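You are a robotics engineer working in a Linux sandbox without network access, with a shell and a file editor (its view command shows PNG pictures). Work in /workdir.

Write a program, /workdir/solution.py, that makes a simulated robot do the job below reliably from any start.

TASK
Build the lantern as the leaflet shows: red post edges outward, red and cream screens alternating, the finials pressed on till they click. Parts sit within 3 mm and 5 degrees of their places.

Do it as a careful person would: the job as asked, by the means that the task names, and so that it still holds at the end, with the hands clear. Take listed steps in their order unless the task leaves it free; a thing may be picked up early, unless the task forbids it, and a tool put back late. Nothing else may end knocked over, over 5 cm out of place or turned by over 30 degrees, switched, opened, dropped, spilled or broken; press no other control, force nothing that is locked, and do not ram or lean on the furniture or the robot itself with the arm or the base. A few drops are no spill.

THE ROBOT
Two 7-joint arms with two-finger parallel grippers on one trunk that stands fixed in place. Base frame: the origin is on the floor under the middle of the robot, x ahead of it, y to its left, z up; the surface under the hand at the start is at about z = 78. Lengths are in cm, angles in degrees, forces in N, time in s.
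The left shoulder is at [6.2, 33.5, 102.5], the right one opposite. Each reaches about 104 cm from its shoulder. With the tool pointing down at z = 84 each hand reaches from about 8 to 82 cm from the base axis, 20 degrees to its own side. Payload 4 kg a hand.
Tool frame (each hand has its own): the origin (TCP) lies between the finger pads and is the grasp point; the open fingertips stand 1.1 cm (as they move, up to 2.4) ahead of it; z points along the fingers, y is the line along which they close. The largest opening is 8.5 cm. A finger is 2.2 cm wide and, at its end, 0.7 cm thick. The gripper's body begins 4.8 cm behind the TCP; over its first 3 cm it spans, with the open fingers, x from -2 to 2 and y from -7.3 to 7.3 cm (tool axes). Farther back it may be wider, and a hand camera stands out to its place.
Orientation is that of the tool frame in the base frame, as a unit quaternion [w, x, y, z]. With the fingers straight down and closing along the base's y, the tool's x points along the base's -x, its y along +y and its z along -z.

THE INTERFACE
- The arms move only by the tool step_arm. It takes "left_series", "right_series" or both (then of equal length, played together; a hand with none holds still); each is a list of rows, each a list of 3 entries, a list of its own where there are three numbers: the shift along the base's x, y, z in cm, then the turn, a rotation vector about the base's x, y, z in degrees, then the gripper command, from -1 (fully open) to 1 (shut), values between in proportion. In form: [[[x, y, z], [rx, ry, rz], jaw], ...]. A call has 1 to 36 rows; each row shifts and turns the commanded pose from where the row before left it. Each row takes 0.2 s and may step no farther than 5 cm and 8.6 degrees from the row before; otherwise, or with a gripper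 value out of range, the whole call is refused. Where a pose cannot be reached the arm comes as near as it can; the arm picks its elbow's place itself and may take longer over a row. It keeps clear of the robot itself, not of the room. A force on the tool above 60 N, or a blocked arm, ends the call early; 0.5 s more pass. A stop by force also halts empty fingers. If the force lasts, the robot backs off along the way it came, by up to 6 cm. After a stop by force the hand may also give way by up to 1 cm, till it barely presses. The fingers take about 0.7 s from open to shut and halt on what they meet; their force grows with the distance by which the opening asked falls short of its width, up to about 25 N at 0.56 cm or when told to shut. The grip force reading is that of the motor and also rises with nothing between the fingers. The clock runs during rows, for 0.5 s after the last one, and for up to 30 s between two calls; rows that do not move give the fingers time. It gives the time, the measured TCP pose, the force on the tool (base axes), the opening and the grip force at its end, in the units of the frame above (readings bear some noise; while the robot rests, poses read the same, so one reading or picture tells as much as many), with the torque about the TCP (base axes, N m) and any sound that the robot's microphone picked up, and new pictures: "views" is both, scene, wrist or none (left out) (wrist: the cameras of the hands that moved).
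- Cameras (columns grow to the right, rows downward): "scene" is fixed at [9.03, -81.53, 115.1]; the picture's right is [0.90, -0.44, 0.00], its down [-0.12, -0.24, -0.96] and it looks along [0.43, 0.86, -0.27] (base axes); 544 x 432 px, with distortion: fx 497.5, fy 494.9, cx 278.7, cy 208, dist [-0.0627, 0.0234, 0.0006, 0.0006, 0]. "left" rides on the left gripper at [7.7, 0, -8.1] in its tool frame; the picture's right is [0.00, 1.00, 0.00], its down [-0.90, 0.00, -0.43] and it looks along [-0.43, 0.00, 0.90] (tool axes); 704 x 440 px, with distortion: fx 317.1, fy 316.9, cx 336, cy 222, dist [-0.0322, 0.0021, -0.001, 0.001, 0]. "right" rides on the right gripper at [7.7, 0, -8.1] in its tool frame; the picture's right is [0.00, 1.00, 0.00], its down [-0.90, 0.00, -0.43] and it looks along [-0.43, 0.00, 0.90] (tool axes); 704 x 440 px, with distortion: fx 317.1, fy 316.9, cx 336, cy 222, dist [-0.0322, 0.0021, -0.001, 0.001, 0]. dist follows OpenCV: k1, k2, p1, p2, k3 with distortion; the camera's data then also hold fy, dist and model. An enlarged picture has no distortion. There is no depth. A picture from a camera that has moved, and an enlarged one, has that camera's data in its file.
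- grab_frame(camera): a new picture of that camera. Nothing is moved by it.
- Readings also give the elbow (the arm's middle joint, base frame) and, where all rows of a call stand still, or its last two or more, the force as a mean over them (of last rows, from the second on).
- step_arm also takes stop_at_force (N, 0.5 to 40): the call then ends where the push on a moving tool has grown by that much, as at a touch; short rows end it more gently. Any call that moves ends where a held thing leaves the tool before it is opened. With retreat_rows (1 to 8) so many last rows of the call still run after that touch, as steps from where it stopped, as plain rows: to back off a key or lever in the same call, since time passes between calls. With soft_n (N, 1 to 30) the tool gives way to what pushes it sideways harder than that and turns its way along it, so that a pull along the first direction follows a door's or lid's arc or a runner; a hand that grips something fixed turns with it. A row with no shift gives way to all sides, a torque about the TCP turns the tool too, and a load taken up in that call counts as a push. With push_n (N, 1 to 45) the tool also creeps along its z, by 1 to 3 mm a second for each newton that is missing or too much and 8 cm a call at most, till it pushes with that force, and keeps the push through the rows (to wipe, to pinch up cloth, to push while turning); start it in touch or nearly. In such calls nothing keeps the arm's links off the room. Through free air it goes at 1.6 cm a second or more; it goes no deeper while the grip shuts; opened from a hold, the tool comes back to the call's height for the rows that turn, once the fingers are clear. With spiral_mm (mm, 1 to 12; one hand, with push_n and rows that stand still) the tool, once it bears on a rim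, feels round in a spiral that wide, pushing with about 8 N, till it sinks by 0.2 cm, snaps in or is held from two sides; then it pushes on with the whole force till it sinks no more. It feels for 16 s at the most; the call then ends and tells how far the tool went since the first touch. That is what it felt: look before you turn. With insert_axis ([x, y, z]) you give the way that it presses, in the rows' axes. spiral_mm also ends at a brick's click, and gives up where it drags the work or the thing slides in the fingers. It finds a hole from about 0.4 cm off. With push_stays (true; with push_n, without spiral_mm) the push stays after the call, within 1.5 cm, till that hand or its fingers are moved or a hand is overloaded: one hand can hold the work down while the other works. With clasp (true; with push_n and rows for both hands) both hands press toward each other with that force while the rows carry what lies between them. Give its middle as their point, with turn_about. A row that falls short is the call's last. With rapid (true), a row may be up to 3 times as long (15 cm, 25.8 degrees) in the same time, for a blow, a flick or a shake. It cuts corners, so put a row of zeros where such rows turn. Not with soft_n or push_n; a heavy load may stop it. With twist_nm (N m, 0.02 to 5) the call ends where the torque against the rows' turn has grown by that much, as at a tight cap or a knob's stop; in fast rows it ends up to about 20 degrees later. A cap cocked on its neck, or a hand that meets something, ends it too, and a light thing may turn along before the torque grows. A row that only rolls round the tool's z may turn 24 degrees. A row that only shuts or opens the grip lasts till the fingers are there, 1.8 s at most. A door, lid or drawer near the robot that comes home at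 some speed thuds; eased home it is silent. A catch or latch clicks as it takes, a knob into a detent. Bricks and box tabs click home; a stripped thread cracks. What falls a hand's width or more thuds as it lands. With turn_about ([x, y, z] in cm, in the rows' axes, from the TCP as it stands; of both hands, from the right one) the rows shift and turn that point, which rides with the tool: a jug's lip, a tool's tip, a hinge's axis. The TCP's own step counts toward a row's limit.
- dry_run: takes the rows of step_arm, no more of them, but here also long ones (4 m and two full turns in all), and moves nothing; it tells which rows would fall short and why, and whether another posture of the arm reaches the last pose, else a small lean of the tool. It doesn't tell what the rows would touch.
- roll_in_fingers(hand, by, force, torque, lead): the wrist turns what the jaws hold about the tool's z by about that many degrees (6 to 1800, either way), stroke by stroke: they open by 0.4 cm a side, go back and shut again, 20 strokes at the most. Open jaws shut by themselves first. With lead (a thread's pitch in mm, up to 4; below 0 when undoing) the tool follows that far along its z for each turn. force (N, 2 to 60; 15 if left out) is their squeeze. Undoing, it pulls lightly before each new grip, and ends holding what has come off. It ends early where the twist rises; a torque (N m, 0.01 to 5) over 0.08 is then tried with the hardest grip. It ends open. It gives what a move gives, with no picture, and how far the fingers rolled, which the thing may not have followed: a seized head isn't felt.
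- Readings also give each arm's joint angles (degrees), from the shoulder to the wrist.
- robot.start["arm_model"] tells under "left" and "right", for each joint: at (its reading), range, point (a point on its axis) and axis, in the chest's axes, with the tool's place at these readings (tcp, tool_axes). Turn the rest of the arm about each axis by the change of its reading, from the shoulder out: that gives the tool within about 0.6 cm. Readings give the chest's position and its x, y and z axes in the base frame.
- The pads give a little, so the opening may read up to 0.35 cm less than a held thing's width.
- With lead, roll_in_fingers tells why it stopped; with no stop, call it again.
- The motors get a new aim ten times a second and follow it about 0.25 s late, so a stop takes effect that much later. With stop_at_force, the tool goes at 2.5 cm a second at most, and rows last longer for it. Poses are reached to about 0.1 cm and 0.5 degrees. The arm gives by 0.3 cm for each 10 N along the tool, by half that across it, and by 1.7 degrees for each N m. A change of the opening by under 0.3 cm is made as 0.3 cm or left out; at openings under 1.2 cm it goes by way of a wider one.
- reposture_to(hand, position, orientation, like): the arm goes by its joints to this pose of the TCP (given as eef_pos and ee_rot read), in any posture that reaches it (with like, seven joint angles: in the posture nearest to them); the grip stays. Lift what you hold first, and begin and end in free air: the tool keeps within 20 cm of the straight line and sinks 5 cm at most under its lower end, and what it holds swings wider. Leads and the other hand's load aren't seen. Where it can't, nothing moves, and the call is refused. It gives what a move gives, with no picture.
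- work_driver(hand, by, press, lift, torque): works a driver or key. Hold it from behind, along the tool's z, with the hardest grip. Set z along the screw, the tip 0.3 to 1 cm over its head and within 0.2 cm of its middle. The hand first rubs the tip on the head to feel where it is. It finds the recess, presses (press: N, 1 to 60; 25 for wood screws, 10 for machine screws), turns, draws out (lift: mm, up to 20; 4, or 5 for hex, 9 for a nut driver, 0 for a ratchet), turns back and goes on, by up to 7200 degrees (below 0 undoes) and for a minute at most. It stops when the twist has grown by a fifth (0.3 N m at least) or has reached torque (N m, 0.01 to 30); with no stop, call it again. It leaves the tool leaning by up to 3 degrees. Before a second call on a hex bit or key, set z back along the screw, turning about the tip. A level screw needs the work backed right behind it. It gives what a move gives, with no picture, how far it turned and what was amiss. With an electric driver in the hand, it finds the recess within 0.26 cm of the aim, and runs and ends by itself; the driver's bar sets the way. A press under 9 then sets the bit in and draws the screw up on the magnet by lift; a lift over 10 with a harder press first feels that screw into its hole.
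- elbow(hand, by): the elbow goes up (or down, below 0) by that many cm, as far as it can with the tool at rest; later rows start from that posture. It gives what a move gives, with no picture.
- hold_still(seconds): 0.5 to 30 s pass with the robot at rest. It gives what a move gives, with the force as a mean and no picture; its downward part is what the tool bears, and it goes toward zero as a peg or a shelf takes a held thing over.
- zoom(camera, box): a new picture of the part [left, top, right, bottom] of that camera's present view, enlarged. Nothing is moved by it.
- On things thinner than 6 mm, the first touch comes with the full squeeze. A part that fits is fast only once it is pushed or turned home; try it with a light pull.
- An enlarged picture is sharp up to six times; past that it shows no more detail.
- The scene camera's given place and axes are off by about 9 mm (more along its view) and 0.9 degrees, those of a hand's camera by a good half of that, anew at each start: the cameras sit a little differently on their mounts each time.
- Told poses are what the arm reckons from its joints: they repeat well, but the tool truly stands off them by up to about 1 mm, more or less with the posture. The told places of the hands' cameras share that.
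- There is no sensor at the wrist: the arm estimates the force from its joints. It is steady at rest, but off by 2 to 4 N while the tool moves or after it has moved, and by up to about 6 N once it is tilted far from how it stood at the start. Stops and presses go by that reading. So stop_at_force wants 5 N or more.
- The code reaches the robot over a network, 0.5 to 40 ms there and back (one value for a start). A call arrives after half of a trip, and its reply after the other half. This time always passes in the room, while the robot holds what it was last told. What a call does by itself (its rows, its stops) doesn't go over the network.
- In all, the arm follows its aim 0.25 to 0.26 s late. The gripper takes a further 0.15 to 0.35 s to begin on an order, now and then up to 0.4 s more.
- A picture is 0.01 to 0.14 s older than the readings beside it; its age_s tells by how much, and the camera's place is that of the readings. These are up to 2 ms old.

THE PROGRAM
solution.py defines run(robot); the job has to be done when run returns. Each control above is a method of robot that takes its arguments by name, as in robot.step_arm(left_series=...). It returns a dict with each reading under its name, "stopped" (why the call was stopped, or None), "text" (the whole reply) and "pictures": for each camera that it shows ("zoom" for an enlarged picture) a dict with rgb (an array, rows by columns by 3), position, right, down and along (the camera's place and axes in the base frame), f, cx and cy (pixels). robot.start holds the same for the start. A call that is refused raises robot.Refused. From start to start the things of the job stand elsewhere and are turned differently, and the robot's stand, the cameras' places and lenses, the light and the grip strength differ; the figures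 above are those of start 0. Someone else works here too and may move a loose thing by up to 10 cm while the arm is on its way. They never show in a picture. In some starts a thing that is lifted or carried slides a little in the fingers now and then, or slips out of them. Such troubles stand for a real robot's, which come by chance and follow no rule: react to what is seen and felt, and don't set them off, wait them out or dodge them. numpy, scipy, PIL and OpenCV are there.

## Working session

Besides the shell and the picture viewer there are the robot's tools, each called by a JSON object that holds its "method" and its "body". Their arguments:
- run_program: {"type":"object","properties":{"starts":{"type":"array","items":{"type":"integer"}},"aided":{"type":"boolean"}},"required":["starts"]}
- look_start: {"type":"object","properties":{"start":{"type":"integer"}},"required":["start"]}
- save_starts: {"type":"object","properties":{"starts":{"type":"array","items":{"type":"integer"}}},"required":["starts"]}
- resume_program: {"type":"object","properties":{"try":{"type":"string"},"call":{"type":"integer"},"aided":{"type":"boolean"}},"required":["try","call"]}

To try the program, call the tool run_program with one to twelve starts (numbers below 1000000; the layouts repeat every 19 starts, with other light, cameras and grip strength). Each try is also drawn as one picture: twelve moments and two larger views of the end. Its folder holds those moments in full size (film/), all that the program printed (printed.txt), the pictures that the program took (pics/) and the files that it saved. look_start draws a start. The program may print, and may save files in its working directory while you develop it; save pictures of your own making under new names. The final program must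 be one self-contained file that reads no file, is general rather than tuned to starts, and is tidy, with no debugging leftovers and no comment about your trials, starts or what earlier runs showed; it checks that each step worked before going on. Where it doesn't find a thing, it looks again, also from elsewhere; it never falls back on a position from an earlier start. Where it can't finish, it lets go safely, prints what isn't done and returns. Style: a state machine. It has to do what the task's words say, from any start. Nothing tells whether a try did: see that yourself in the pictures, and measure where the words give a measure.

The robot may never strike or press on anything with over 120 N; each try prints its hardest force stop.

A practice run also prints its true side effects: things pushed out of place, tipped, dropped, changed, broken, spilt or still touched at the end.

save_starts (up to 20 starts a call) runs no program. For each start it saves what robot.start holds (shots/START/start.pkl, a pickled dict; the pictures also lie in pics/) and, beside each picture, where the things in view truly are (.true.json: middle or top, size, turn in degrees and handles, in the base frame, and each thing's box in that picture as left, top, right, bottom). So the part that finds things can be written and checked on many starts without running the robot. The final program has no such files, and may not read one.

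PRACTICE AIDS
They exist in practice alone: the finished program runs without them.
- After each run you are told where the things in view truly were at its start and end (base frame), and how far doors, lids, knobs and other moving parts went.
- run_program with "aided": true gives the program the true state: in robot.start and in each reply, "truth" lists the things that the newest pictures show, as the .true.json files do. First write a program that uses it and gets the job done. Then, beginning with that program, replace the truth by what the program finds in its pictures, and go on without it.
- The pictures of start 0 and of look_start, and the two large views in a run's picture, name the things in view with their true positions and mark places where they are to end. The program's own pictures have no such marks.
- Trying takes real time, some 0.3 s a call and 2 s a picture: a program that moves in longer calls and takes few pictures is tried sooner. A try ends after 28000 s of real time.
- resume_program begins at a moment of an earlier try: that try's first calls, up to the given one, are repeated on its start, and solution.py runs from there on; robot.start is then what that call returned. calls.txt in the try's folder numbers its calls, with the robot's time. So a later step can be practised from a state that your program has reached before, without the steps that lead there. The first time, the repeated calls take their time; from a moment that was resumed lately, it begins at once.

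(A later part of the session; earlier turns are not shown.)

```bash
cd /workdir && cat src/e_parts.py && cat src/z_debug.py
```

```text
# ------------------------------------------------------------ how each kind of part is handled

class Grasp:
    """A way to take a part: the tool's pose in the part's frame, and the openings."""

    def __init__(self, tip, fingers, closing, width, spare, cost=0.0):
        self.tool = Pose(tip - fingertip(width) * fingers,
                         np.column_stack([np.cross(closing, fingers), closing, fingers]))
        self.width, self.gap, self.cost = width, min(width + spare, OPEN), cost
        self.narrowest = width      # the opening if the part turns in the grip
        self.direct = True          # fit for setting the part in, not just for moving it
        self.sag = 0.0              # how far the part could slide toward its foot and still be held


X, Y, Z = np.eye(3)


def both_ways(tip, fingers, closing, *rest, direct=True, sag=0.0):
    """A grasp, and the same with the camera on the other side.  To set a part in, the camera
    must not be on the side of its foot."""
    grasps = [Grasp(tip, fingers, sign * closing, *rest) for sign in (1, -1)]
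    for grasp in grasps:
        grasp.direct, grasp.sag = direct and grasp.tool.R[2, 0] > -0.3, sag
    return grasps


def tipped(fingers, toward, angle):
    return math.cos(math.radians(angle)) * fingers + math.sin(math.radians(angle)) * toward


def pad_dip(angle):
    """How far a pad's corner lies under the middle of its tip when the fingers are tipped."""
    return 1.1 * abs(math.sin(math.radians(angle)))


class Kind:
    """A kind of part.  Heights are those of the part over its seat."""

    name, shape, hand = "", None, "left"
    entry = hover = 0.0     # where it begins to go in; where it waits and is looked at
    sag = 0.0               # how far it could slide down and still be held from above
    approach = 0.9          # from how far over the entry it may meet something
    release = -0.4          # how far down the hand heads with it
    home = 0.75             # under this height it is in
    stand_back = 0.0        # how far beside its seat it is looked at, for a plain background
    lift = 3.0              # what frees it from where it lay
    gate = 4.0              # how far back from a grasp the fingers are clear of it
    height = 0.0
    symmetry = 360          # the least turn about z that changes nothing
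    close_up = 6.0          # the size of a close look at it
    least_agreement = 0.5

    def fit_loose(self, part, views, others, scale=1.0):
        """A loose part's pose, from a guess that is good to some millimetres."""
        raise NotImplementedError

    def grasps(self, part):
        raise NotImplementedError

    def focus(self, part):
        """What to enlarge before taking it, and how large."""
        return part.middle, self.close_up

    def nearest_turn(self, seated, held):
        """Of the like poses in a seat, the one nearest to how the part is held."""
        return min((seated.spun(yaw) for yaw in range(0, 360, self.symmetry)), key=held.angle_to)


class RoundKind(Kind):
    """A part that is round about its axis and may stand or lie."""

    symmetry = 15
    radius = waist = 0.0    # waist: the middle of its thick part along the axis
    rock = 0.0              # how far its top may be propped up as it lies

    def resting(self, centre, direction=None):
        """Standing, or lying with its top toward that heading, its waist at the centre."""
        pose = Pose(centre) if direction is None else Pose.lying(centre, direction)
        return Thing(self.shape, pose @ Pose([0, 0, -self.waist]))

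    def nearest_turn(self, seated, held):
        return Pose(seated.p, swing(held.axis, UP) @ held.R)

    def fitter(self, part, views, others, scale=1.0):
        side = 0.28 * self.radius * scale
        lying = (0.04 * self.rock, side, side, 8 * scale, self.rock, 0)
        slack = lying if part.lying else (side, side, 0.05, 1, 1, 0)
        return Fit(part, views, slack, others, part.pose @ Pose([0, 0, self.waist]))

    def fit_loose(self, part, views, others, scale=1.0):
        return best_fit([self.fitter(part, views, others, scale)])

    def from_above(self, height, width, spare):
        """Grasps on a standing part, the fingers' lowest corner at that height."""
        grasps = []
        for yaw, tilt in itertools.product(range(0, 360, 30), (0, 25, -25)):
            fingers = tipped(-Z, heading(yaw), tilt)
            tip = (height + pad_dip(tilt)) * Z + heading(yaw) * (0.45 * self.radius * np.sign(tilt))
            grasps.append(Grasp(tip, fingers, heading(yaw + 90), width, spare, abs(tilt) / 25))
            grasps[-1].sag = self.sag
        return grasps


class Candle(RoundKind):
    name, shape = "candle", CANDLE
    entry, hover, sag, gate, height, close_up = WELL_DEPTH, 5.5, 3.1, 6.0, CANDLE_HEIGHT, 13.0
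    least_match = 1.55
    radius, waist, rock = CANDLE_RADIUS, CANDLE_BODY / 2, 7.0

    def grasps(self, part):
        if not part.lying:
            return self.from_above(2.6, 3.95, 1.8)
        grasps = []
        for tilt in (30, 40, 20, 10, 0, -15, -30):
            tip = vec(-1.5 + pad_dip(tilt), 0, 3.2 if tilt >= 20 else 2.8)
            grasps += both_ways(tip, tipped(-X, -Z, tilt), Y, 3.95, 1.5, abs(tilt - 35) / 25, direct=tilt >= 20)
        return grasps

    def likeness(self, light, red, yellow):
        return ramp(yellow, -0.09, -0.2) * ramp(light, -0.55, -0.25) * ramp(red, 0.25, 0.1)


class Finial(RoundKind):
    name, shape = "finial", FINIAL
    entry, hover, release, home, gate, height = PIN - RING_THICK, 2.6, 0.4, 0.6, 2.8, FINIAL_HEIGHT
    radius, waist, rock = FINIAL_RADIUS, 1.0, 1.0
    least_agreement, least_match = 0.42, 1.2

    def grasps(self, part):
        if not part.lying:
            return self.from_above(0.3, 1.78, 1.0)
        grasps = []
        for tilt in (30, 40, 20, 0, -20, -35):
            low = -FINIAL_RADIUS + 0.15 + pad_dip(tilt)
            for along in ((0.8, 1.1) if tilt >= 20 else (0.75, 0.2, 1.4)):
                grasps += both_ways(vec(low, 0, along), tipped(-X, -Z, tilt), Y, 1.78, 0.9,
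                                    abs(tilt - 30) / 25 + abs(along - 0.8), direct=tilt >= 20)
        return grasps + [grasp for slant in range(-75, 76, 15) for grasp in self.by_the_ends(slant)]

    def by_the_ends(self, slant):
        """Grasps that close at that angle to a lying finial's axis, to get it out of a tight place.
        At a slant it may swing round between the pads."""
        closing, across, grasps = tipped(Z, Y, slant), tipped(Y, -Z, slant), []
        extent = np.vstack(cones(self.shape.profiles[0][0])) @ closing
        middle = (extent.min() + extent.max()) / 2 * closing + across[2] * FINIAL_HEIGHT / 2 * across
        for tilt, aside in itertools.product((0, 20, -20, 35, -35), (0, 0.5, -0.5)):
            tip = middle + (0.15 - FINIAL_RADIUS + pad_dip(tilt)) * X + (aside + tilt / 100) * across
            cost = 2 + abs(tilt) / 40 + abs(aside) + (4 + abs(math.sin(math.radians(2 * slant))) if slant else 0)
            grasps += both_ways(tip, tipped(-X, across, tilt), closing, np.ptp(extent), 0.9, cost, direct=False)
        for grasp in grasps:
            grasp.narrowest = 2 * FINIAL_RADIUS
        return grasps

    def likeness(self, light, red, yellow):
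        return ramp(yellow, 0.1, 0.3) * ramp(red, 0.45, 0.3) * ramp(light, -1.9, -1.4)


class Post(Kind):
    name, shape = "post", POST
    entry, hover, sag, lift, gate, height = TENON, 5.8, 3.6, 2.6, 6.0, POST_BODY + PIN

    def fit_loose(self, part, views, others, scale=1.0):
        """Fits it both ways round, as its tenon allows; the red edge decides."""
        fits = []
        for yaw in (0, 180):
            guess = part.at(part.pose.spun(yaw))
            found, score = fit(guess, views, (0.15 * scale, 0.15 * scale, 0.03, 0.3, 0.3, 2), others)
            fits.append((score + 0.5 * self.red_edge(found, views, others), score, found))
        _, score, found = max(fits, key=lambda each: each[0])
        return found, score

    @staticmethod
    def red_edge(part, views, others):
        """The share of the red edge's place that looks red."""
        line = part.pose @ np.linspace([0.7, 0, 1], [0.7, 0, POST_BODY - 0.5], 30)
        shares = []
        for view in views:
            colours = view.colours(line + 0.12 * unit(view.eye - line), [*others, part])
            shares += list(colours[:, 0] > 2 * colours[:, 1] + 15)
        return np.mean(shares) if len(shares) > 8 else 0.3

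    def focus(self, part):
        return part.pose @ [0, 0, POST_BODY - 0.5], 7.0

    def grasps(self, part):
        return both_ways(vec(-0.13, 0, POST_BODY - self.sag), -Z, X, 1.73, 1.6, sag=self.sag)


class Screen(Kind):
    name, shape, hand = "screen", SCREEN, "right"
    entry, hover, height, symmetry, close_up = POST_BODY, POST_BODY + PIN + 4.0, SCREEN_HEIGHT, 180, 12.0
    sag, approach, home, stand_back = 3.4, PIN + 0.9, 1.0, 1.2

    def fit_loose(self, part, views, others, scale=1.0):
        return fit(part, views, (0.08 * scale, 0.25 * scale, 0.03, 0.15, 1.0 * scale, 0.7), others)

    def focus(self, part):
        return part.pose @ [0, 0, SCREEN_HEIGHT], 10.0

    def grasps(self, part):
        return both_ways(vec(0, 0, SCREEN_HEIGHT - self.sag), -Z, X, 0.39, 2.0, sag=self.sag)

    @staticmethod
    def colour(part, views, others):
        """"red" or "cream", or None where too little of its panel shows."""
        grid = itertools.product((-0.25, 0.25), np.linspace(-2.5, 2.5, 9), np.linspace(3, 10.6, 12))
        points = part.pose @ list(grid)
        facing = [view for view in views if abs(unit(view.eye - part.middle) @ part.pose.R[:, 0]) > 0.15]
        colours = np.vstack([np.zeros((0, 3))] + [view.colours(points, [*others, part]) for view in facing])
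        if len(colours) < 20:
            return None
        red = np.mean(colours[:, 0] > 1.7 * colours[:, 1])
        return "red" if red > 0.55 else "cream" if red < 0.4 else None


class Ring(Kind):
    name, shape, hand = "ring", RING, "right"
    entry, hover, gate, height, symmetry, close_up = PIN, 3.2, 2.5, RING_THICK, 60, None

    def fit_loose(self, part, views, others, scale=1.0):
        return fit(part, views, (0.25 * scale, 0.25 * scale, 0.05, 0.2, 0.2, 1.5 * scale), others)

    def grasps(self, part):
        grasps = []
        for yaw, (depth, cost) in itertools.product(range(30, 360, 60), ((-0.6, 0), (0.15, 2))):
            grasps += both_ways(6.8 * heading(yaw) + depth * Z, -Z, heading(yaw), 3.33, 2.0, cost)
        return grasps


CANDLES, POSTS, SCREENS, RINGS, FINIALS = Candle(), Post(), Screen(), Ring(), Finial()
KIND_OF = {kind.shape: kind for kind in (CANDLES, POSTS, SCREENS, RINGS, FINIALS)}


class Seat:
    """Where a part belongs, in the base's frame."""

    def __init__(self, kind, radius, yaw, height, colour=None):
        self.kind, self.colour = kind, colour
        self.pose = Pose.flat(radius * heading(yaw) + height * UP, yaw)
        self.filled = self.pressed = False
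        self.failures = self.misses = self.relays = 0
        self.awkward = []           # poses of the hand from which the part would not go in

    @property
    def name(self):
        return f"{self.colour} {self.kind.name}" if self.colour else self.kind.name


def leaflet():
    """The leaflet's steps, each a list of seats."""
    return [[Seat(CANDLES, 0, 0, -WELL_DEPTH)],
            [Seat(POSTS, SOCKET_RADIUS, yaw, 0) for yaw in range(0, 360, 60)],
            [Seat(SCREENS, BAY_RADIUS, yaw, 0, "red") for yaw in range(30, 360, 120)],
            [Seat(SCREENS, BAY_RADIUS, yaw, 0, "cream") for yaw in range(90, 360, 120)],
            [Seat(RINGS, 0, 0, POST_BODY)],
            [Seat(FINIALS, SOCKET_RADIUS, yaw, POST_BODY + RING_THICK) for yaw in range(0, 360, 60)]]




# ---- dev only ----
import pickle as _pk, time as _tm, io as _io, base64 as _b64, traceback as _tb
np.set_printoptions(precision=2, suppress=True, linewidth=200)
class _D: plain=[]; slide=0; drop={}; lifts=0; true_slide=0; cheat=False; random=None; dropping=None; n=0; clock=0; log=None; rec=None; truth=[]; hook=None; fits=[]; t0=_tm.time(); stop=None; resume=None; job=None
def _log(*a):
    if _D.log is None: _D.log=open('log.txt','w')
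    _D.log.write(' '.join(str(x) for x in a)+'\n'); _D.log.flush()
_SHAPES={k:v for k,v in list(globals().items()) if isinstance(v,(Shape,Kind))}
_NAME={id(v):k for k,v in _SHAPES.items()}
def _nm(t): return _NAME.get(id(t.shape),'lantern')
def _ps(p): return '%s az%.0f ln%.1f'%(p.p, azimuth(p.axis) if p.lean>45 else p.yaw, p.lean)
class _P(_pk.Pickler):
    def persistent_id(s,o):
        if isinstance(o,(Shape,Kind)) and id(o) in _NAME: return _NAME[id(o)]
        if isinstance(o,Rig): return 'rig'
        if isinstance(o,View): return 'none'
        if isinstance(o,type) and globals().get(o.__name__) is o: return 'c:'+o.__name__
class _U(_pk.Unpickler):
    def persistent_load(s,k): return s.rig if k=='rig' else None if k=='none' else globals()[k[2:]] if k[:2]=='c:' else _SHAPES[k]
_call=Rig.call
def _rcall(self,name,**a):
    _D.n+=1
    try: r=_call(self,name,**a)
    except Setback as e:
        _log('  #%d'%_D.n,name,'REFUSED',e)
        if _D.rec: _pk.dump((name,a,str(e)),_D.rec); _D.rec.flush()
        raise
    if _D.rec:
        c=dict(r); c['pictures']={k:dict(v,rgb=cv2.imencode('.png',np.uint8(v['rgb']))[1].tobytes()) for k,v in (r.get('pictures') or {}).items()}
        _pk.dump((name,a,c),_D.rec); _D.rec.flush()
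    if r.get('truth'): _D.truth=r['truth']
    if 'clock' in r:
        _D.clock=r['clock']; h=a.get('hand') or ('left' if 'left_series' in a else 'right')
        ex=[l for l in r['text'].split('\n') if l and not l.startswith(('left_','right_','chest','clock','truth')) and 'joints allow' not in l]
        _log('  #%d t%.0f'%(_D.n,_D.clock),name[:4],h[0],len(a.get(h+'_series',[])),{k:v for k,v in a.items() if 'series' not in k and k in('stop_at_force','push_n','soft_n','spiral_mm')} or '',r[h+'_eef_pos'],'F',r[h+'_wrist_force'],'o',r[h+'_opening'],str(ex)[:260] if ex else '')
    elif name=='dry_run':
        if 'every row' not in r['text']: _log('  #%d dry'%_D.n,r['text'][:300])
    else: _log('  #%d'%_D.n,name)
    return r
Rig.call=_rcall
_best=best_fit
def best_fit(fits,keep=3):
    t,s=_best(fits,keep); _D.fits.append(round(s,2))
    if _D.hook: _D.hook(t,s,fits[0].views,fits[0].others)
    return t,s
def _err(t):
    key={'CANDLE':'candle','FINIAL':'finial','POST':'post','SCREEN':'screen','RING':'ring','BASE':'base'}.get(_nm(t))
    T=_D.truth.get('things',[]) if isinstance(_D.truth,dict) else _D.truth
    c=[a for a in T if key and key in a['name']]
    if not c: return ''
    m={'POST':t.pose@[-.13,0,6.25],'FINIAL':t.pose@[0,0,1.235]}.get(_nm(t),t.middle)
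    a=min(c,key=lambda a:norm(np.array(a['centre'])-m))
    return 'ERR%s tyaw%s ttilt%s'%(m-a['centre'],a.get('yaw'),a.get('tilt'))
def _wrap(cls,name,show):
    f=getattr(cls,name)
    def g(self,*a,**k):
        _D.fits=[]; r=f(self,*a,**k); _log('     ',name,_D.fits[-8:],show(self,r,a)); return r
    setattr(cls,name,g)
def _th(t): return 'None' if t is None else '%s %s %s'%(_nm(t),_ps(t.pose),_err(t))
_wrap(Bench,'identify',lambda s,r,a:_th(r))
_wrap(Bench,'confirm',lambda s,r,a:_th(r)+(' moved %s'%(r.pose.p-a[0].pose.p) if r else ''))
_wrap(Bench,'refit_base',lambda s,r,a:(r,_th(s.base)))
_wrap(Bench,'spot_base',lambda s,r,a:(r,s.base and _th(s.base)))
_wrap(Bench,'spot_tray',lambda s,r,a:(r,a[0] in s.trays and _th(s.trays[a[0]])))
_wrap(Bench,'spot_ring',lambda s,r,a:[_th(t) for t in s.parts(RINGS)])
_wrap(Bench,'spot_racked',lambda s,r,a:[(t.colour,round(t.pose.yaw)) for t in s.loose if t.shape is a[0].shape])
_wrap(Bench,'calibrate',lambda s,r,a:('mount',a[0].mount@a[0].lens-a[0].lens,rotvec_of(a[0].mount.R),'wood',a[0].wood))
_wrap(Job,'withdraw',lambda s,r,a:'MISS %d sunk %.2f askew %s'%(s.seat.misses,s.sunk,s.askew))
_wrap(Job,'lower',lambda s,r,a:'h %.2f foot %s'%(r,(s.arm.held.pose.p-s.bench.seated(s.seat).pose.p)[:2]))
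_wrap(Bench,'pinned',lambda s,r,a:r.p-s.seated(a[0]).pose.p)
_wrap(Bench,'is_seated',lambda s,r,a:(a[0].name,r))
_wrap(Arm,'see_load',lambda s,r,a:(_th(s.held),'slid',s.load.pose@(_D.job.grasp.tool@[0,0,fingertip(s.width)-1])-[0,0,fingertip(s.width)-1],rotvec_of(s.load.pose.R@_D.job.grasp.tool.R)))
def _state(st):
    name=st.name.lower(); f=getattr(Job,name)
    def g(self):
        if _D.stop and _D.stop(self,st): _D.stop=None; _log('STOP'); return State.DONE
        if _D.clock>2500 and st is not State.FINISH: _log('TIMECAP'); return State.FINISH
        extra=''
        if st is State.TAKE: extra='%s tool %s fingers %s cost %.1f direct %s'%(_th(self.part),(self.part.pose@self.grasp.tool).p,(self.part.pose@self.grasp.tool).axis,self.grasp.cost,self.grasp.direct)
        _log('== %s #%d t%.0f real%.0f'%(st.name,_D.n,_D.clock,_tm.time()-_D.t0),self.seat and '%s@%.0f'%(self.seat.name,self.seat.pose.yaw) or '',extra)
        if _D.rec and st in (State.NEXT,State.CARRY,State.PRESS,State.RECOVER):
            b=_io.BytesIO(); _P(b).dump((st.name,self.__dict__)); _pk.dump(('state',_D.n,b.getvalue()),_D.rec)
        try: return f(self)
        except Setback as e: _log('!! SETBACK',e); raise
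        except Exception: _log(_tb.format_exc()); raise
    setattr(Job,name,g)
for _s in State:
    if _s is not State.DONE: _state(_s)
_set_gap=Arm.set_gap
_take=Job.take
def _inj_take(self):
    if _D.random is None: _D.random=np.random.default_rng(int(abs(self.bench.base.pose.p[0])*1000))
    R=_D.random; g=self.grasp; k=KIND_OF[self.part.shape]; s=R.uniform(.8,g.sag-.4) if g.sag and R.random()<_D.slide else 0
    def gap(arm,w):
        if w==0 and s:
            part=min(self.bench.loose,key=lambda t:norm(t.middle-self.part.middle)); d=s*part.pose.axis
            arm.move(arm.pose.shifted(d)); part.pose=part.pose.shifted(d); _log('     INJECT slide %.2f'%s)
        return _set_gap(arm,w)
    Arm.set_gap=gap
    try: r=_take(self)
    finally: Arm.set_gap=_set_gap
    if s: self.arm.move(self.arm.pose.raised(s))
    _D.true_slide=s; c=_D.drop.get(k.name)
    if c:
        c[0]-=1
        if c[0]==0: c.pop(0); _D.dropping=R.choice([0,0,0,1,2,3,R.integers(4,16)]); _log('     INJECT drop at row',_D.dropping)
    return r
Job.take=_inj_take
_rows=Arm.rows
def _inj_rows(self,start,poses):
    rows,end=_rows(self,start,poses)
    import sys
    if _D.dropping is not None and self.load and sys._getframe(1).f_code.co_name=='follow' and len(rows)>6:
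        k=min(_D.dropping,len(rows)-5); _D.dropping=None
        for row in rows[k:k+3]: row[2]=1-2*(self.width+1.0)/OPEN
    return rows,end
Arm.rows=_inj_rows
_align=Job.align
def _inj_align(self):
    r=_align(self); _log('     TRUE SLIDE %.2f'%_D.true_slide)
    if _D.cheat and _D.true_slide and self.sunk==0: self.sunk=_D.true_slide; r=_align(self)
    return r
Job.align=_inj_align
def _restore(job,blob):
    u=_U(_io.BytesIO(blob)); u.rig=job.rig; name,d=u.load(); job.__dict__.update(d); return State[name]
def run(robot):
    if list(robot.start.get('left_eef_pos',[]))[:2] in _D.plain: _D.slide=0
    _D.rec=open('rec.pkl','wb'); c=dict(robot.start); c['pictures']={k:{a:b for a,b in v.items() if a!='rgb'} for k,v in (c.get('pictures') or {}).items()}; _pk.dump(c,_D.rec)
    if _D.resume:
        job=Job.__new__(Job); job.rig=Rig(robot); _D.n,reading,blob=_pk.loads(_b64.b64decode(_D.resume)); _pk.dump(('resume',_D.n,(reading,blob)),_D.rec)
        if 'left_eef_pos' not in job.rig.reading: job.rig.reading=reading
        st=_restore(job,blob); first=Job.survey
        def once(self): Job.survey=first; return st
        Job.survey=once
    else: job=Job(robot)
    _D.job=job; job.run()
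```

```bash
cd /workdir && cat /tmp/t8.py /tmp/t9.py; cat dev/events.py; ls /tmp/ev | head -5; ls /tmp/ev | wc -l
```

```text
import sys; B=sys.argv[1:]; sys.argv=['x']
exec(open('/tmp/t5.py').read())
import time
raw=[c.cell_contents for c in Arm.see_load.__closure__ if getattr(c.cell_contents,'__name__','')=='see_load'][0]
out={}
for path in sorted(glob.glob('/tmp/ev/*.pkl'))[int(B[0])::2]:
    job,own,aside=event(path); arm=job.arm; d,t=truth_step(job,own+aside)
    if d is None or not aside: continue
    y=arm.pose.R[:,1]; x=unit(np.cross(y,-UP)); R=np.column_stack([x,y,np.cross(x,y)]); m0=arm.held.middle; row=[]
    for turning in (False,True):
        t0=time.time(); fall=raw(arm,job.taken,own,aside,job.bench.things(),{0.:0.},turning)
        row.append(np.r_[(arm.held.middle-m0-d)@R,rotvec_of(arm.load.pose.R@job.taken.pose.R.T)[1],fall,time.time()-t0])
    out[path[8:-4]]=(d@R,t,np.array(row))
pickle.dump(out,open('/tmp/m%s.pkl'%B[0],'wb'))
import pickle,numpy as np
np.set_printoptions(precision=2,suppress=True,linewidth=200)
o={**pickle.load(open('/tmp/m0.pkl','rb')),**pickle.load(open('/tmp/m1.pkl','rb'))}
for k in sorted(o,key=lambda k:k.split('_')[-1]+k):
    d,t,r=o[k]
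    if d[2]>.45 or t>2 or np.abs(r[:,4]).max()>.1 or np.abs(r[:,3]).max()>.5: print('%-22s true u%5.2f d%5.2f t%2d | '%(k[9:],d[0],d[2],t),' | '.join('eu%5.2f ed%5.2f r%5.1f'%(a[0],a[2],a[3]) for a in r))
for kind in ('post','screen','candle'):
    a=np.array([o[k][2] for k in o if kind in k and o[k][0][2]<.45 and o[k][1]<3]); print(kind,len(a),np.percentile(a[:,:,0],[0,10,50,90,100],axis=0).T.tolist().__repr__()[:0],np.percentile(a[:,:,0],[0,10,50,90,100],axis=0).T.ravel(),a[:,:,5].mean(0))
"""events.py: collects the first ALIGN of each part into /tmp/ev/*.pkl"""
import sys; runs=sys.argv[1:]; sys.argv=['x']
exec(open('/workdir/dev/replay.py').read())
os.makedirs('/tmp/ev',exist_ok=True)
for d in runs:
    txt=open('/workdir/runs/%s/log.txt'%d).read(); last=-99; takes=[int(m[1]) for m in re.finditer(r'== TAKE #(\d+)',txt)]; seen=set()
    for n,name in aligns(d):
        t=max(k for k in takes if k<=n)
        if (t in seen and not (d,)==(0,) and not (d=="019_start21" and 340<n<440 or d=="019_start25" and n<160 or d=="019_start17" and 240<n<270)) or n>600 or "finial" in name: continue
        seen.add(t); calls=rec(d)[1]; pics=[]; k=n+1
        while k in calls and calls[k][0] in ('grab_frame','zoom'): pics.append(calls[k]); k+=1
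        blob=[s for s in rec(d)[2] if s[0]<=n][-1][1]
        pickle.dump((d,n,name,blob,reading_at(d,n),pics),open('/tmp/ev/%s_%03d_%s.pkl'%(d,n,name.split('@')[0].split()[-1]),'wb'))
019_start11_081_candle.pkl
019_start11_103_post.pkl
019_start11_125_post.pkl
019_start11_146_post.pkl
019_start11_187_post.pkl
124
```

```bash
cd /workdir && cat /tmp/t5.py; cat dev/replay.py | head -120; python3 /tmp/t9.py
```

```text
import sys; A=sys.argv[1:]; sys.argv=['x']
exec(open('dev/replay.py').read())
def event(path):
    d,n,name,blob,reading,pics=pickle.load(open(path,'rb')); job=Job.__new__(Job); job.rig=Rig.__new__(Rig); job.rig.reading=reading; _restore(job,blob); _D.job=job; job.arm=job.carrier()
    own=[];aside=[];last={}
    for nm,a,r in pics:
        p=list(r['pictures'].values())[0]; rgb=cv2.imdecode(np.frombuffer(p['rgb'],'uint8'),1)
        if nm=='zoom' and a['camera'] in last: l,t,rr,b=a['box']; rgb=exposed_like(rgb,last[a['camera']][t:b,l:rr])
        if nm=='grab_frame': last[a['camera']]=rgb
        v=job.arms[a['camera']].view_of(dict(p,rgb=rgb)); v.truth=r.get('truth')
        if a['camera']==job.arm.side:
            if not aside: own.append(v)
        elif nm=='zoom' and not aside: aside.append(v)
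    job.arm.load=job.taken
    return job,own,aside
def truth_step(job,views):
    thing=job.arm.held; key=job.seat.kind.name
    m={'POST':thing.pose@[-.13,0,6.25]}.get(_nm(thing),thing.middle)
    c=[a for v in views for a in (v.truth or []) if key in a['name']]
    if not c: return None,None
    a=min(c,key=lambda a:norm(np.array(a['centre'])-m+[0,0,1])); d=np.array(a['centre'])-m
    return (d,a.get('tilt')) if norm(d)<5 else (None,None)
if A and A[0]=='list':
  for path in sorted(glob.glob('/tmp/ev/*.pkl')):
    job,own,aside=event(path); d,t=truth_step(job,own+aside)
    if d is None or norm(d)>.45: print(path[8:-4],len(own),len(aside),d if d is None else d@job.arm.pose.R,t)
if A and A[0]=='show':
  ims=[]
  for k in A[1:]:
    job,own,aside=event(glob.glob('/tmp/ev/019_start%s*'%k)[0])
    ims+=[cv2.resize(draw(v,[job.arm.held],[Thing(fingers_shape(job.arm.width),job.arm.pose)]+job.bench.things()),(528,330)) for v in own+aside]
  sheet(ims,3)
"""replay.py RUN FROM TO [k] : replays a recorded run offline from the last saved state before call FROM; draws all fits made between calls FROM..TO"""
import sys,glob,pickle,os,numpy as np
from PIL import Image
exec(open('/workdir/dev/vl.py').read())
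exec(compile(open('/workdir/src/z_debug.py').read(),'z_debug','exec'))
def load(d):
    f=open('/workdir/runs/%s/rec.pkl'%d,'rb'); start=pickle.load(f); calls={}; states=[]; n=0
    while True:
        try: r=pickle.load(f)
        except Exception: break
        if r[0]=='state': states.append(r[1:])
        elif r[0]=='resume': n=r[1]; calls[n]=('x',{},r[2][0]); states.append((n,r[2][1]))
        else: n+=1; calls[n]=r
    return start,calls,states
class End(BaseException): pass
class Fake:
    class Refused(Exception): pass
    def __init__(s,d,start,calls,last): s.d,s.start,s.calls,s.last=d,start,calls,last
    def __getattr__(s,name):
        def f(**a):
            n=_D.n
            if n>s.last or n not in s.calls: raise End
            nm,_,r=s.calls[n]
            if nm!=name: print('DIVERGED at',n,name,'vs',nm); raise End
            if isinstance(r,str): raise s.Refused(r)
            r=dict(r); r['pictures']={k:dict(v,rgb=cv2.imdecode(np.frombuffer(v['rgb'],'uint8'),1)) for k,v in r['pictures'].items()}
            return r
        return f
def job_at(d,n,last=1e9):
    start,calls,states=load(d); robot=Fake(d,start,calls,last); ok=[s for s in states if s[0]<=n]
    if not ok: _D.n=0; job=Job(robot); st=State.SURVEY
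    else:
        _D.n,blob=ok[-1]; job=Job.__new__(Job); job.rig=Rig(robot)
        job.rig.reading=[calls[k][2] for k in sorted(calls) if k<=_D.n and isinstance(calls[k][2],dict) and 'clock' in calls[k][2]][-1]; st=_restore(job,blob)
    _D.job=job; return job,st
def replay(d,a,b):
    job,st=job_at(d,a,b); out=[]
    _D.hook=lambda t,s,views,others: out.append((_D.n,t,s,views,others)) if _D.n>=a else None
    first=Job.survey
    if st is not State.SURVEY:
        def once(self): Job.survey=first; return st
        Job.survey=once
    try: job.run()
    except End: pass
    return job,out
_D.log=open('/tmp/replay.txt','w')
if __name__=='__main__' and len(sys.argv)>3 and sys.argv[0].endswith('replay.py'):
    job,out=replay(sys.argv[1],int(sys.argv[2]),int(sys.argv[3])); ims=[];labels=[]
    pick=eval(sys.argv[4]) if len(sys.argv)>4 else None
    for i,(n,t,s,views,others) in enumerate(out):
        print(i,n,_nm(t),round(s,2),_ps(t.pose))
        if pick is None or i in pick:
            for v in views[-2:]: ims.append(draw(v,[t],others)); labels.append('%d #%d %s %.2f'%(i,n,_nm(t),s))
    sheet(ims[:8],2,labels=labels)
_cache={}
def rec(d):
    if d not in _cache: _cache.clear(); _cache[d]=load(d)
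    return _cache[d]
def reading_at(d,n):
    start,calls,_=rec(d); return ([start]+[calls[k][2] for k in sorted(calls) if k<=n and isinstance(calls[k][2],dict) and 'clock' in calls[k][2]])[-1]
def state_at(d,n):
    start,calls,states=rec(d); job=Job.__new__(Job); job.rig=Rig(Fake(d,start,calls,0)); job.rig.reading=reading_at(d,n)
    _restore(job,[s for s in states if s[0]<=n][-1][1]); _D.job=job; return job
def view_at(job,d,n):
    name,a,r=rec(d)[1][n]; keep=job.rig.reading; job.rig.reading=reading_at(d,n); p=list(r['pictures'].values())[0]
    v=job.arms[a['camera']].view_of(dict(p,rgb=cv2.imdecode(np.frombuffer(p['rgb'],'uint8'),1))); job.rig.reading=keep; v.side=a['camera']; v.n=n; v.truth=r.get('truth'); return v
def pics_after(job,d,n):
    """the pictures taken after call n up to the next move"""
    calls=rec(d)[1]; out=[]; n+=1
    while n in calls and calls[n][0] in ('grab_frame','zoom'): out.append(view_at(job,d,n)); n+=1
    return out
def aligns(d,kind=''):
    return [(int(m[1]),m[2]) for m in re.finditer(r'== ALIGN #(\d+) \S+ \S+ (.*?) *\n',open('/workdir/runs/%s/log.txt'%d).read()) if kind in m[2]]
def true_of(thing,views):
    key={'CANDLE':'candle','FINIAL':'finial','POST':'post','SCREEN':'screen','RING':'ring','BASE':'base'}[_nm(thing)]
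    m={'POST':thing.pose@[-.13,0,6.25],'FINIAL':thing.pose@[0,0,1.235]}.get(_nm(thing),thing.middle)
    c=[a for v in views for a in (v.truth or []) if key in a['name']]
    if not c: return None,None
    a=min(c,key=lambda a:norm(np.array(a['centre'])-m)); d=np.array(a['centre'])-m
    return (d,a) if norm(d)<3 else (None,None)
def event(path):
    d,n,name,blob,reading,pics=pickle.load(open(path,'rb')); job=Job.__new__(Job); job.rig=Rig.__new__(Rig); job.rig.reading=reading; _restore(job,blob); _D.job=job; job.arm=job.carrier()
    own=[];aside=[]
    for nm,a,r in pics:
        p=list(r['pictures'].values())[0]; v=job.arms[a['camera']].view_of(dict(p,rgb=cv2.imdecode(np.frombuffer(p['rgb'],'uint8'),1))); v.truth=r.get('truth')
        if a['camera']==job.arm.side:
            if not aside: own.append(v)
        elif nm=='zoom' and not aside: aside.append(v)
    return job,own,aside
25_090_candle          true u 0.28 d 0.90 t 0 |  eu-0.18 ed-0.89 r  0.0 | eu-0.18 ed-0.89 r  0.0
25_100_candle          true u 0.27 d 0.89 t 0 |  eu-0.17 ed-0.88 r  0.0 | eu-0.17 ed-0.88 r  0.0
25_109_candle          true u 0.35 d 0.86 t 0 |  eu-0.26 ed-0.86 r -0.0 | eu-0.26 ed-0.86 r -0.0
25_118_candle          true u 0.30 d 0.88 t 0 |  eu-0.22 ed-0.88 r  0.0 | eu-0.22 ed-0.88 r  0.0
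25_127_candle          true u 0.26 d 0.90 t 1 |  eu-0.19 ed-0.90 r -0.0 | eu-0.19 ed-0.90 r -0.0
25_136_candle          true u 0.30 d 0.96 t 1 |  eu-0.20 ed-0.96 r  0.0 | eu-0.20 ed-0.96 r  0.0
25_146_candle          true u 0.40 d 0.85 t 1 |  eu-0.14 ed 0.06 r  0.0 | eu-0.14 ed 0.06 r  0.0
25_156_candle          true u 0.39 d 0.89 t 0 |  eu-0.14 ed 0.01 r  0.0 | eu-0.14 ed 0.01 r  0.0
11_187_post            true u 0.09 d 2.32 t 0 |  eu-0.07 ed-0.02 r  0.0 | eu-0.07 ed-0.02 r  0.0
11_213_post            true u 0.11 d 1.90 t 0 |  eu-0.04 ed 0.00 r  0.0 | eu-0.04 ed 0.00 r  0.0
11_239_post            true u 0.04 d 1.00 t 0 |  eu 0.29 ed-1.00 r -0.0 | eu 0.28 ed-1.00 r  0.0
12_083_post            true u 0.04 d 1.90 t 1 |  eu-0.08 ed 0.10 r -0.0 | eu-0.08 ed 0.10 r -0.0
17_235_post            true u 0.11 d 1.95 t 0 |  eu-0.02 ed-0.25 r -0.0 | eu-0.02 ed-0.25 r -0.0
17_245_post            true u 0.12 d 1.93 t 0 |  eu-0.02 ed-0.13 r -0.0 | eu-0.02 ed-0.13 r -0.0
17_255_post            true u 0.06 d 1.93 t 0 |  eu-0.00 ed-0.13 r -0.0 | eu-0.00 ed-0.13 r -0.0
17_264_post            true u 0.11 d 1.91 t 1 |  eu 0.12 ed-0.31 r  0.0 | eu 0.12 ed-0.31 r  0.0
20_204_post            true u 0.03 d 1.51 t 0 |  eu 0.02 ed-0.11 r  0.0 | eu 0.02 ed-0.11 r  0.0
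21_082_post            true u 0.20 d 2.34 t 0 |  eu-0.15 ed-0.04 r  0.0 | eu-0.15 ed-0.04 r  0.0
21_106_post            true u 0.16 d-0.51 t 0 |  eu-0.09 ed-0.19 r  0.0 | eu-0.09 ed-0.19 r  0.0
21_171_post            true u 0.04 d 2.41 t 0 |  eu 0.13 ed-0.31 r  0.0 | eu 0.13 ed-0.31 r  0.0
23_083_post            true u-0.04 d 1.60 t 1 |  eu 0.11 ed-0.10 r  0.0 | eu 0.11 ed-0.10 r  0.0
23_110_post            true u 0.06 d 2.67 t 0 |  eu-0.02 ed-0.07 r -0.0 | eu-0.02 ed-0.07 r -0.0
23_137_post            true u 0.01 d 1.67 t 0 |  eu-0.04 ed 0.03 r  0.0 | eu-0.04 ed 0.03 r  0.0
23_163_post            true u 0.11 d 2.29 t 0 |  eu 0.01 ed-0.08 r  0.0 | eu 0.01 ed-0.08 r  0.0
24_085_post            true u 0.08 d 1.65 t 1 |  eu-0.10 ed 0.05 r  0.0 | eu-0.10 ed 0.05 r  0.0
24_134_post            true u 0.11 d 1.82 t 1 |  eu-0.13 ed-0.02 r  0.0 | eu-0.13 ed-0.02 r  0.0
24_181_post            true u 0.06 d 3.12 t 0 |  eu-0.03 ed-0.12 r  0.0 | eu-0.03 ed-0.12 r  0.0
11_310_screen          true u 0.06 d 2.41 t 0 |  eu-0.09 ed-0.02 r -0.0 | eu-0.09 ed-0.02 r -0.0
11_376_screen          true u 0.13 d-0.06 t 0 |  eu-0.14 ed 0.06 r  0.0 | eu-2.85 ed-0.03 r-12.0
12_218_screen          true u-0.25 d 1.43 t 0 |  eu-0.13 ed 0.07 r -0.0 | eu-0.13 ed 0.07 r -0.0
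12_246_screen          true u-0.03 d 2.44 t 0 |  eu 0.12 ed-0.54 r  0.0 | eu 0.12 ed-0.54 r  0.0
16_256_screen          true u 0.06 d 0.55 t 0 |  eu 0.23 ed-0.55 r  0.0 | eu 0.08 ed-0.54 r  0.0
16_338_screen          true u-0.15 d 0.29 t 0 |  eu-0.07 ed-0.29 r -0.0 | eu-1.24 ed 0.67 r-18.0
20_276_screen          true u 0.02 d 2.60 t 0 |  eu-0.09 ed 0.10 r  0.0 | eu-1.59 ed-2.80 r-22.0
20_302_screen          true u-0.02 d 1.98 t 0 |  eu-0.03 ed-0.08 r -0.0 | eu-0.03 ed-0.08 r -0.0
20_349_screen          true u 0.07 d-0.01 t 0 |  eu-0.13 ed 0.01 r  0.0 | eu-1.12 ed-0.72 r-22.0
21_241_screen          true u 0.07 d-0.02 t 0 |  eu-0.19 ed 0.02 r  0.0 | eu-4.30 ed 1.55 r-23.0
21_285_screen          true u 0.05 d 2.91 t 0 |  eu-0.04 ed-0.01 r  0.0 | eu-4.60 ed-0.47 r-23.0
21_309_screen          true u 0.13 d 0.55 t 0 |  eu-0.06 ed-0.55 r  0.0 | eu-0.06 ed-0.55 r  0.0
21_332_screen          true u 0.17 d 2.23 t 0 |  eu 0.08 ed-0.03 r -0.0 | eu-2.22 ed-3.26 r-19.0
21_344_screen          true u 1.09 d 1.95 t11 |  eu-1.11 ed-1.95 r  0.0 | eu 0.06 ed-0.66 r 11.0
21_353_screen          true u 1.94 d 1.48 t21 |  eu-2.01 ed-1.48 r  0.0 | eu-4.15 ed-1.46 r-19.0
21_362_screen          true u 2.73 d 0.94 t32 |  eu-2.83 ed-0.94 r -0.0 | eu-4.58 ed-1.97 r-19.0
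21_371_screen          true u 2.77 d 0.88 t33 |  eu-2.77 ed-0.88 r  0.0 | eu-4.71 ed-2.01 r-19.0
21_380_screen          true u 3.22 d 0.24 t41 |  eu-3.27 ed-0.24 r  0.0 | eu-5.39 ed-0.22 r-19.0
23_350_screen          true u 0.01 d 2.68 t 0 |  eu-0.03 ed 0.01 r  0.0 | eu-2.17 ed-2.19 r-18.0
23_375_screen          true u-0.05 d-0.01 t 0 |  eu-0.03 ed 0.02 r -0.0 | eu-1.74 ed-0.84 r-18.0
24_253_screen          true u-0.03 d 2.82 t 1 |  eu 0.06 ed-0.02 r -0.0 | eu 0.06 ed-0.02 r -0.0
24_279_screen          true u 0.01 d 2.15 t 0 |  eu-0.09 ed-0.05 r -0.0 | eu-0.09 ed-0.05 r -0.0
24_347_screen          true u 0.02 d 0.03 t 0 |  eu 0.00 ed-0.03 r -0.0 | eu-2.31 ed 1.82 r-13.0
post 32  [-0.17 -0.14 -0.09  0.03  0.24 -0.18 -0.15 -0.09 -0.    0.23] [0.64 3.48]
screen 30  [-0.19 -0.14 -0.07 -0.02  0.   -4.3  -1.8  -0.09 -0.03 -0.01] [0.46 2.69]
candle 8  [-0.27 -0.27 -0.23 -0.18 -0.17 -0.28 -0.27 -0.23 -0.17 -0.17] [0.49 3.34]
```

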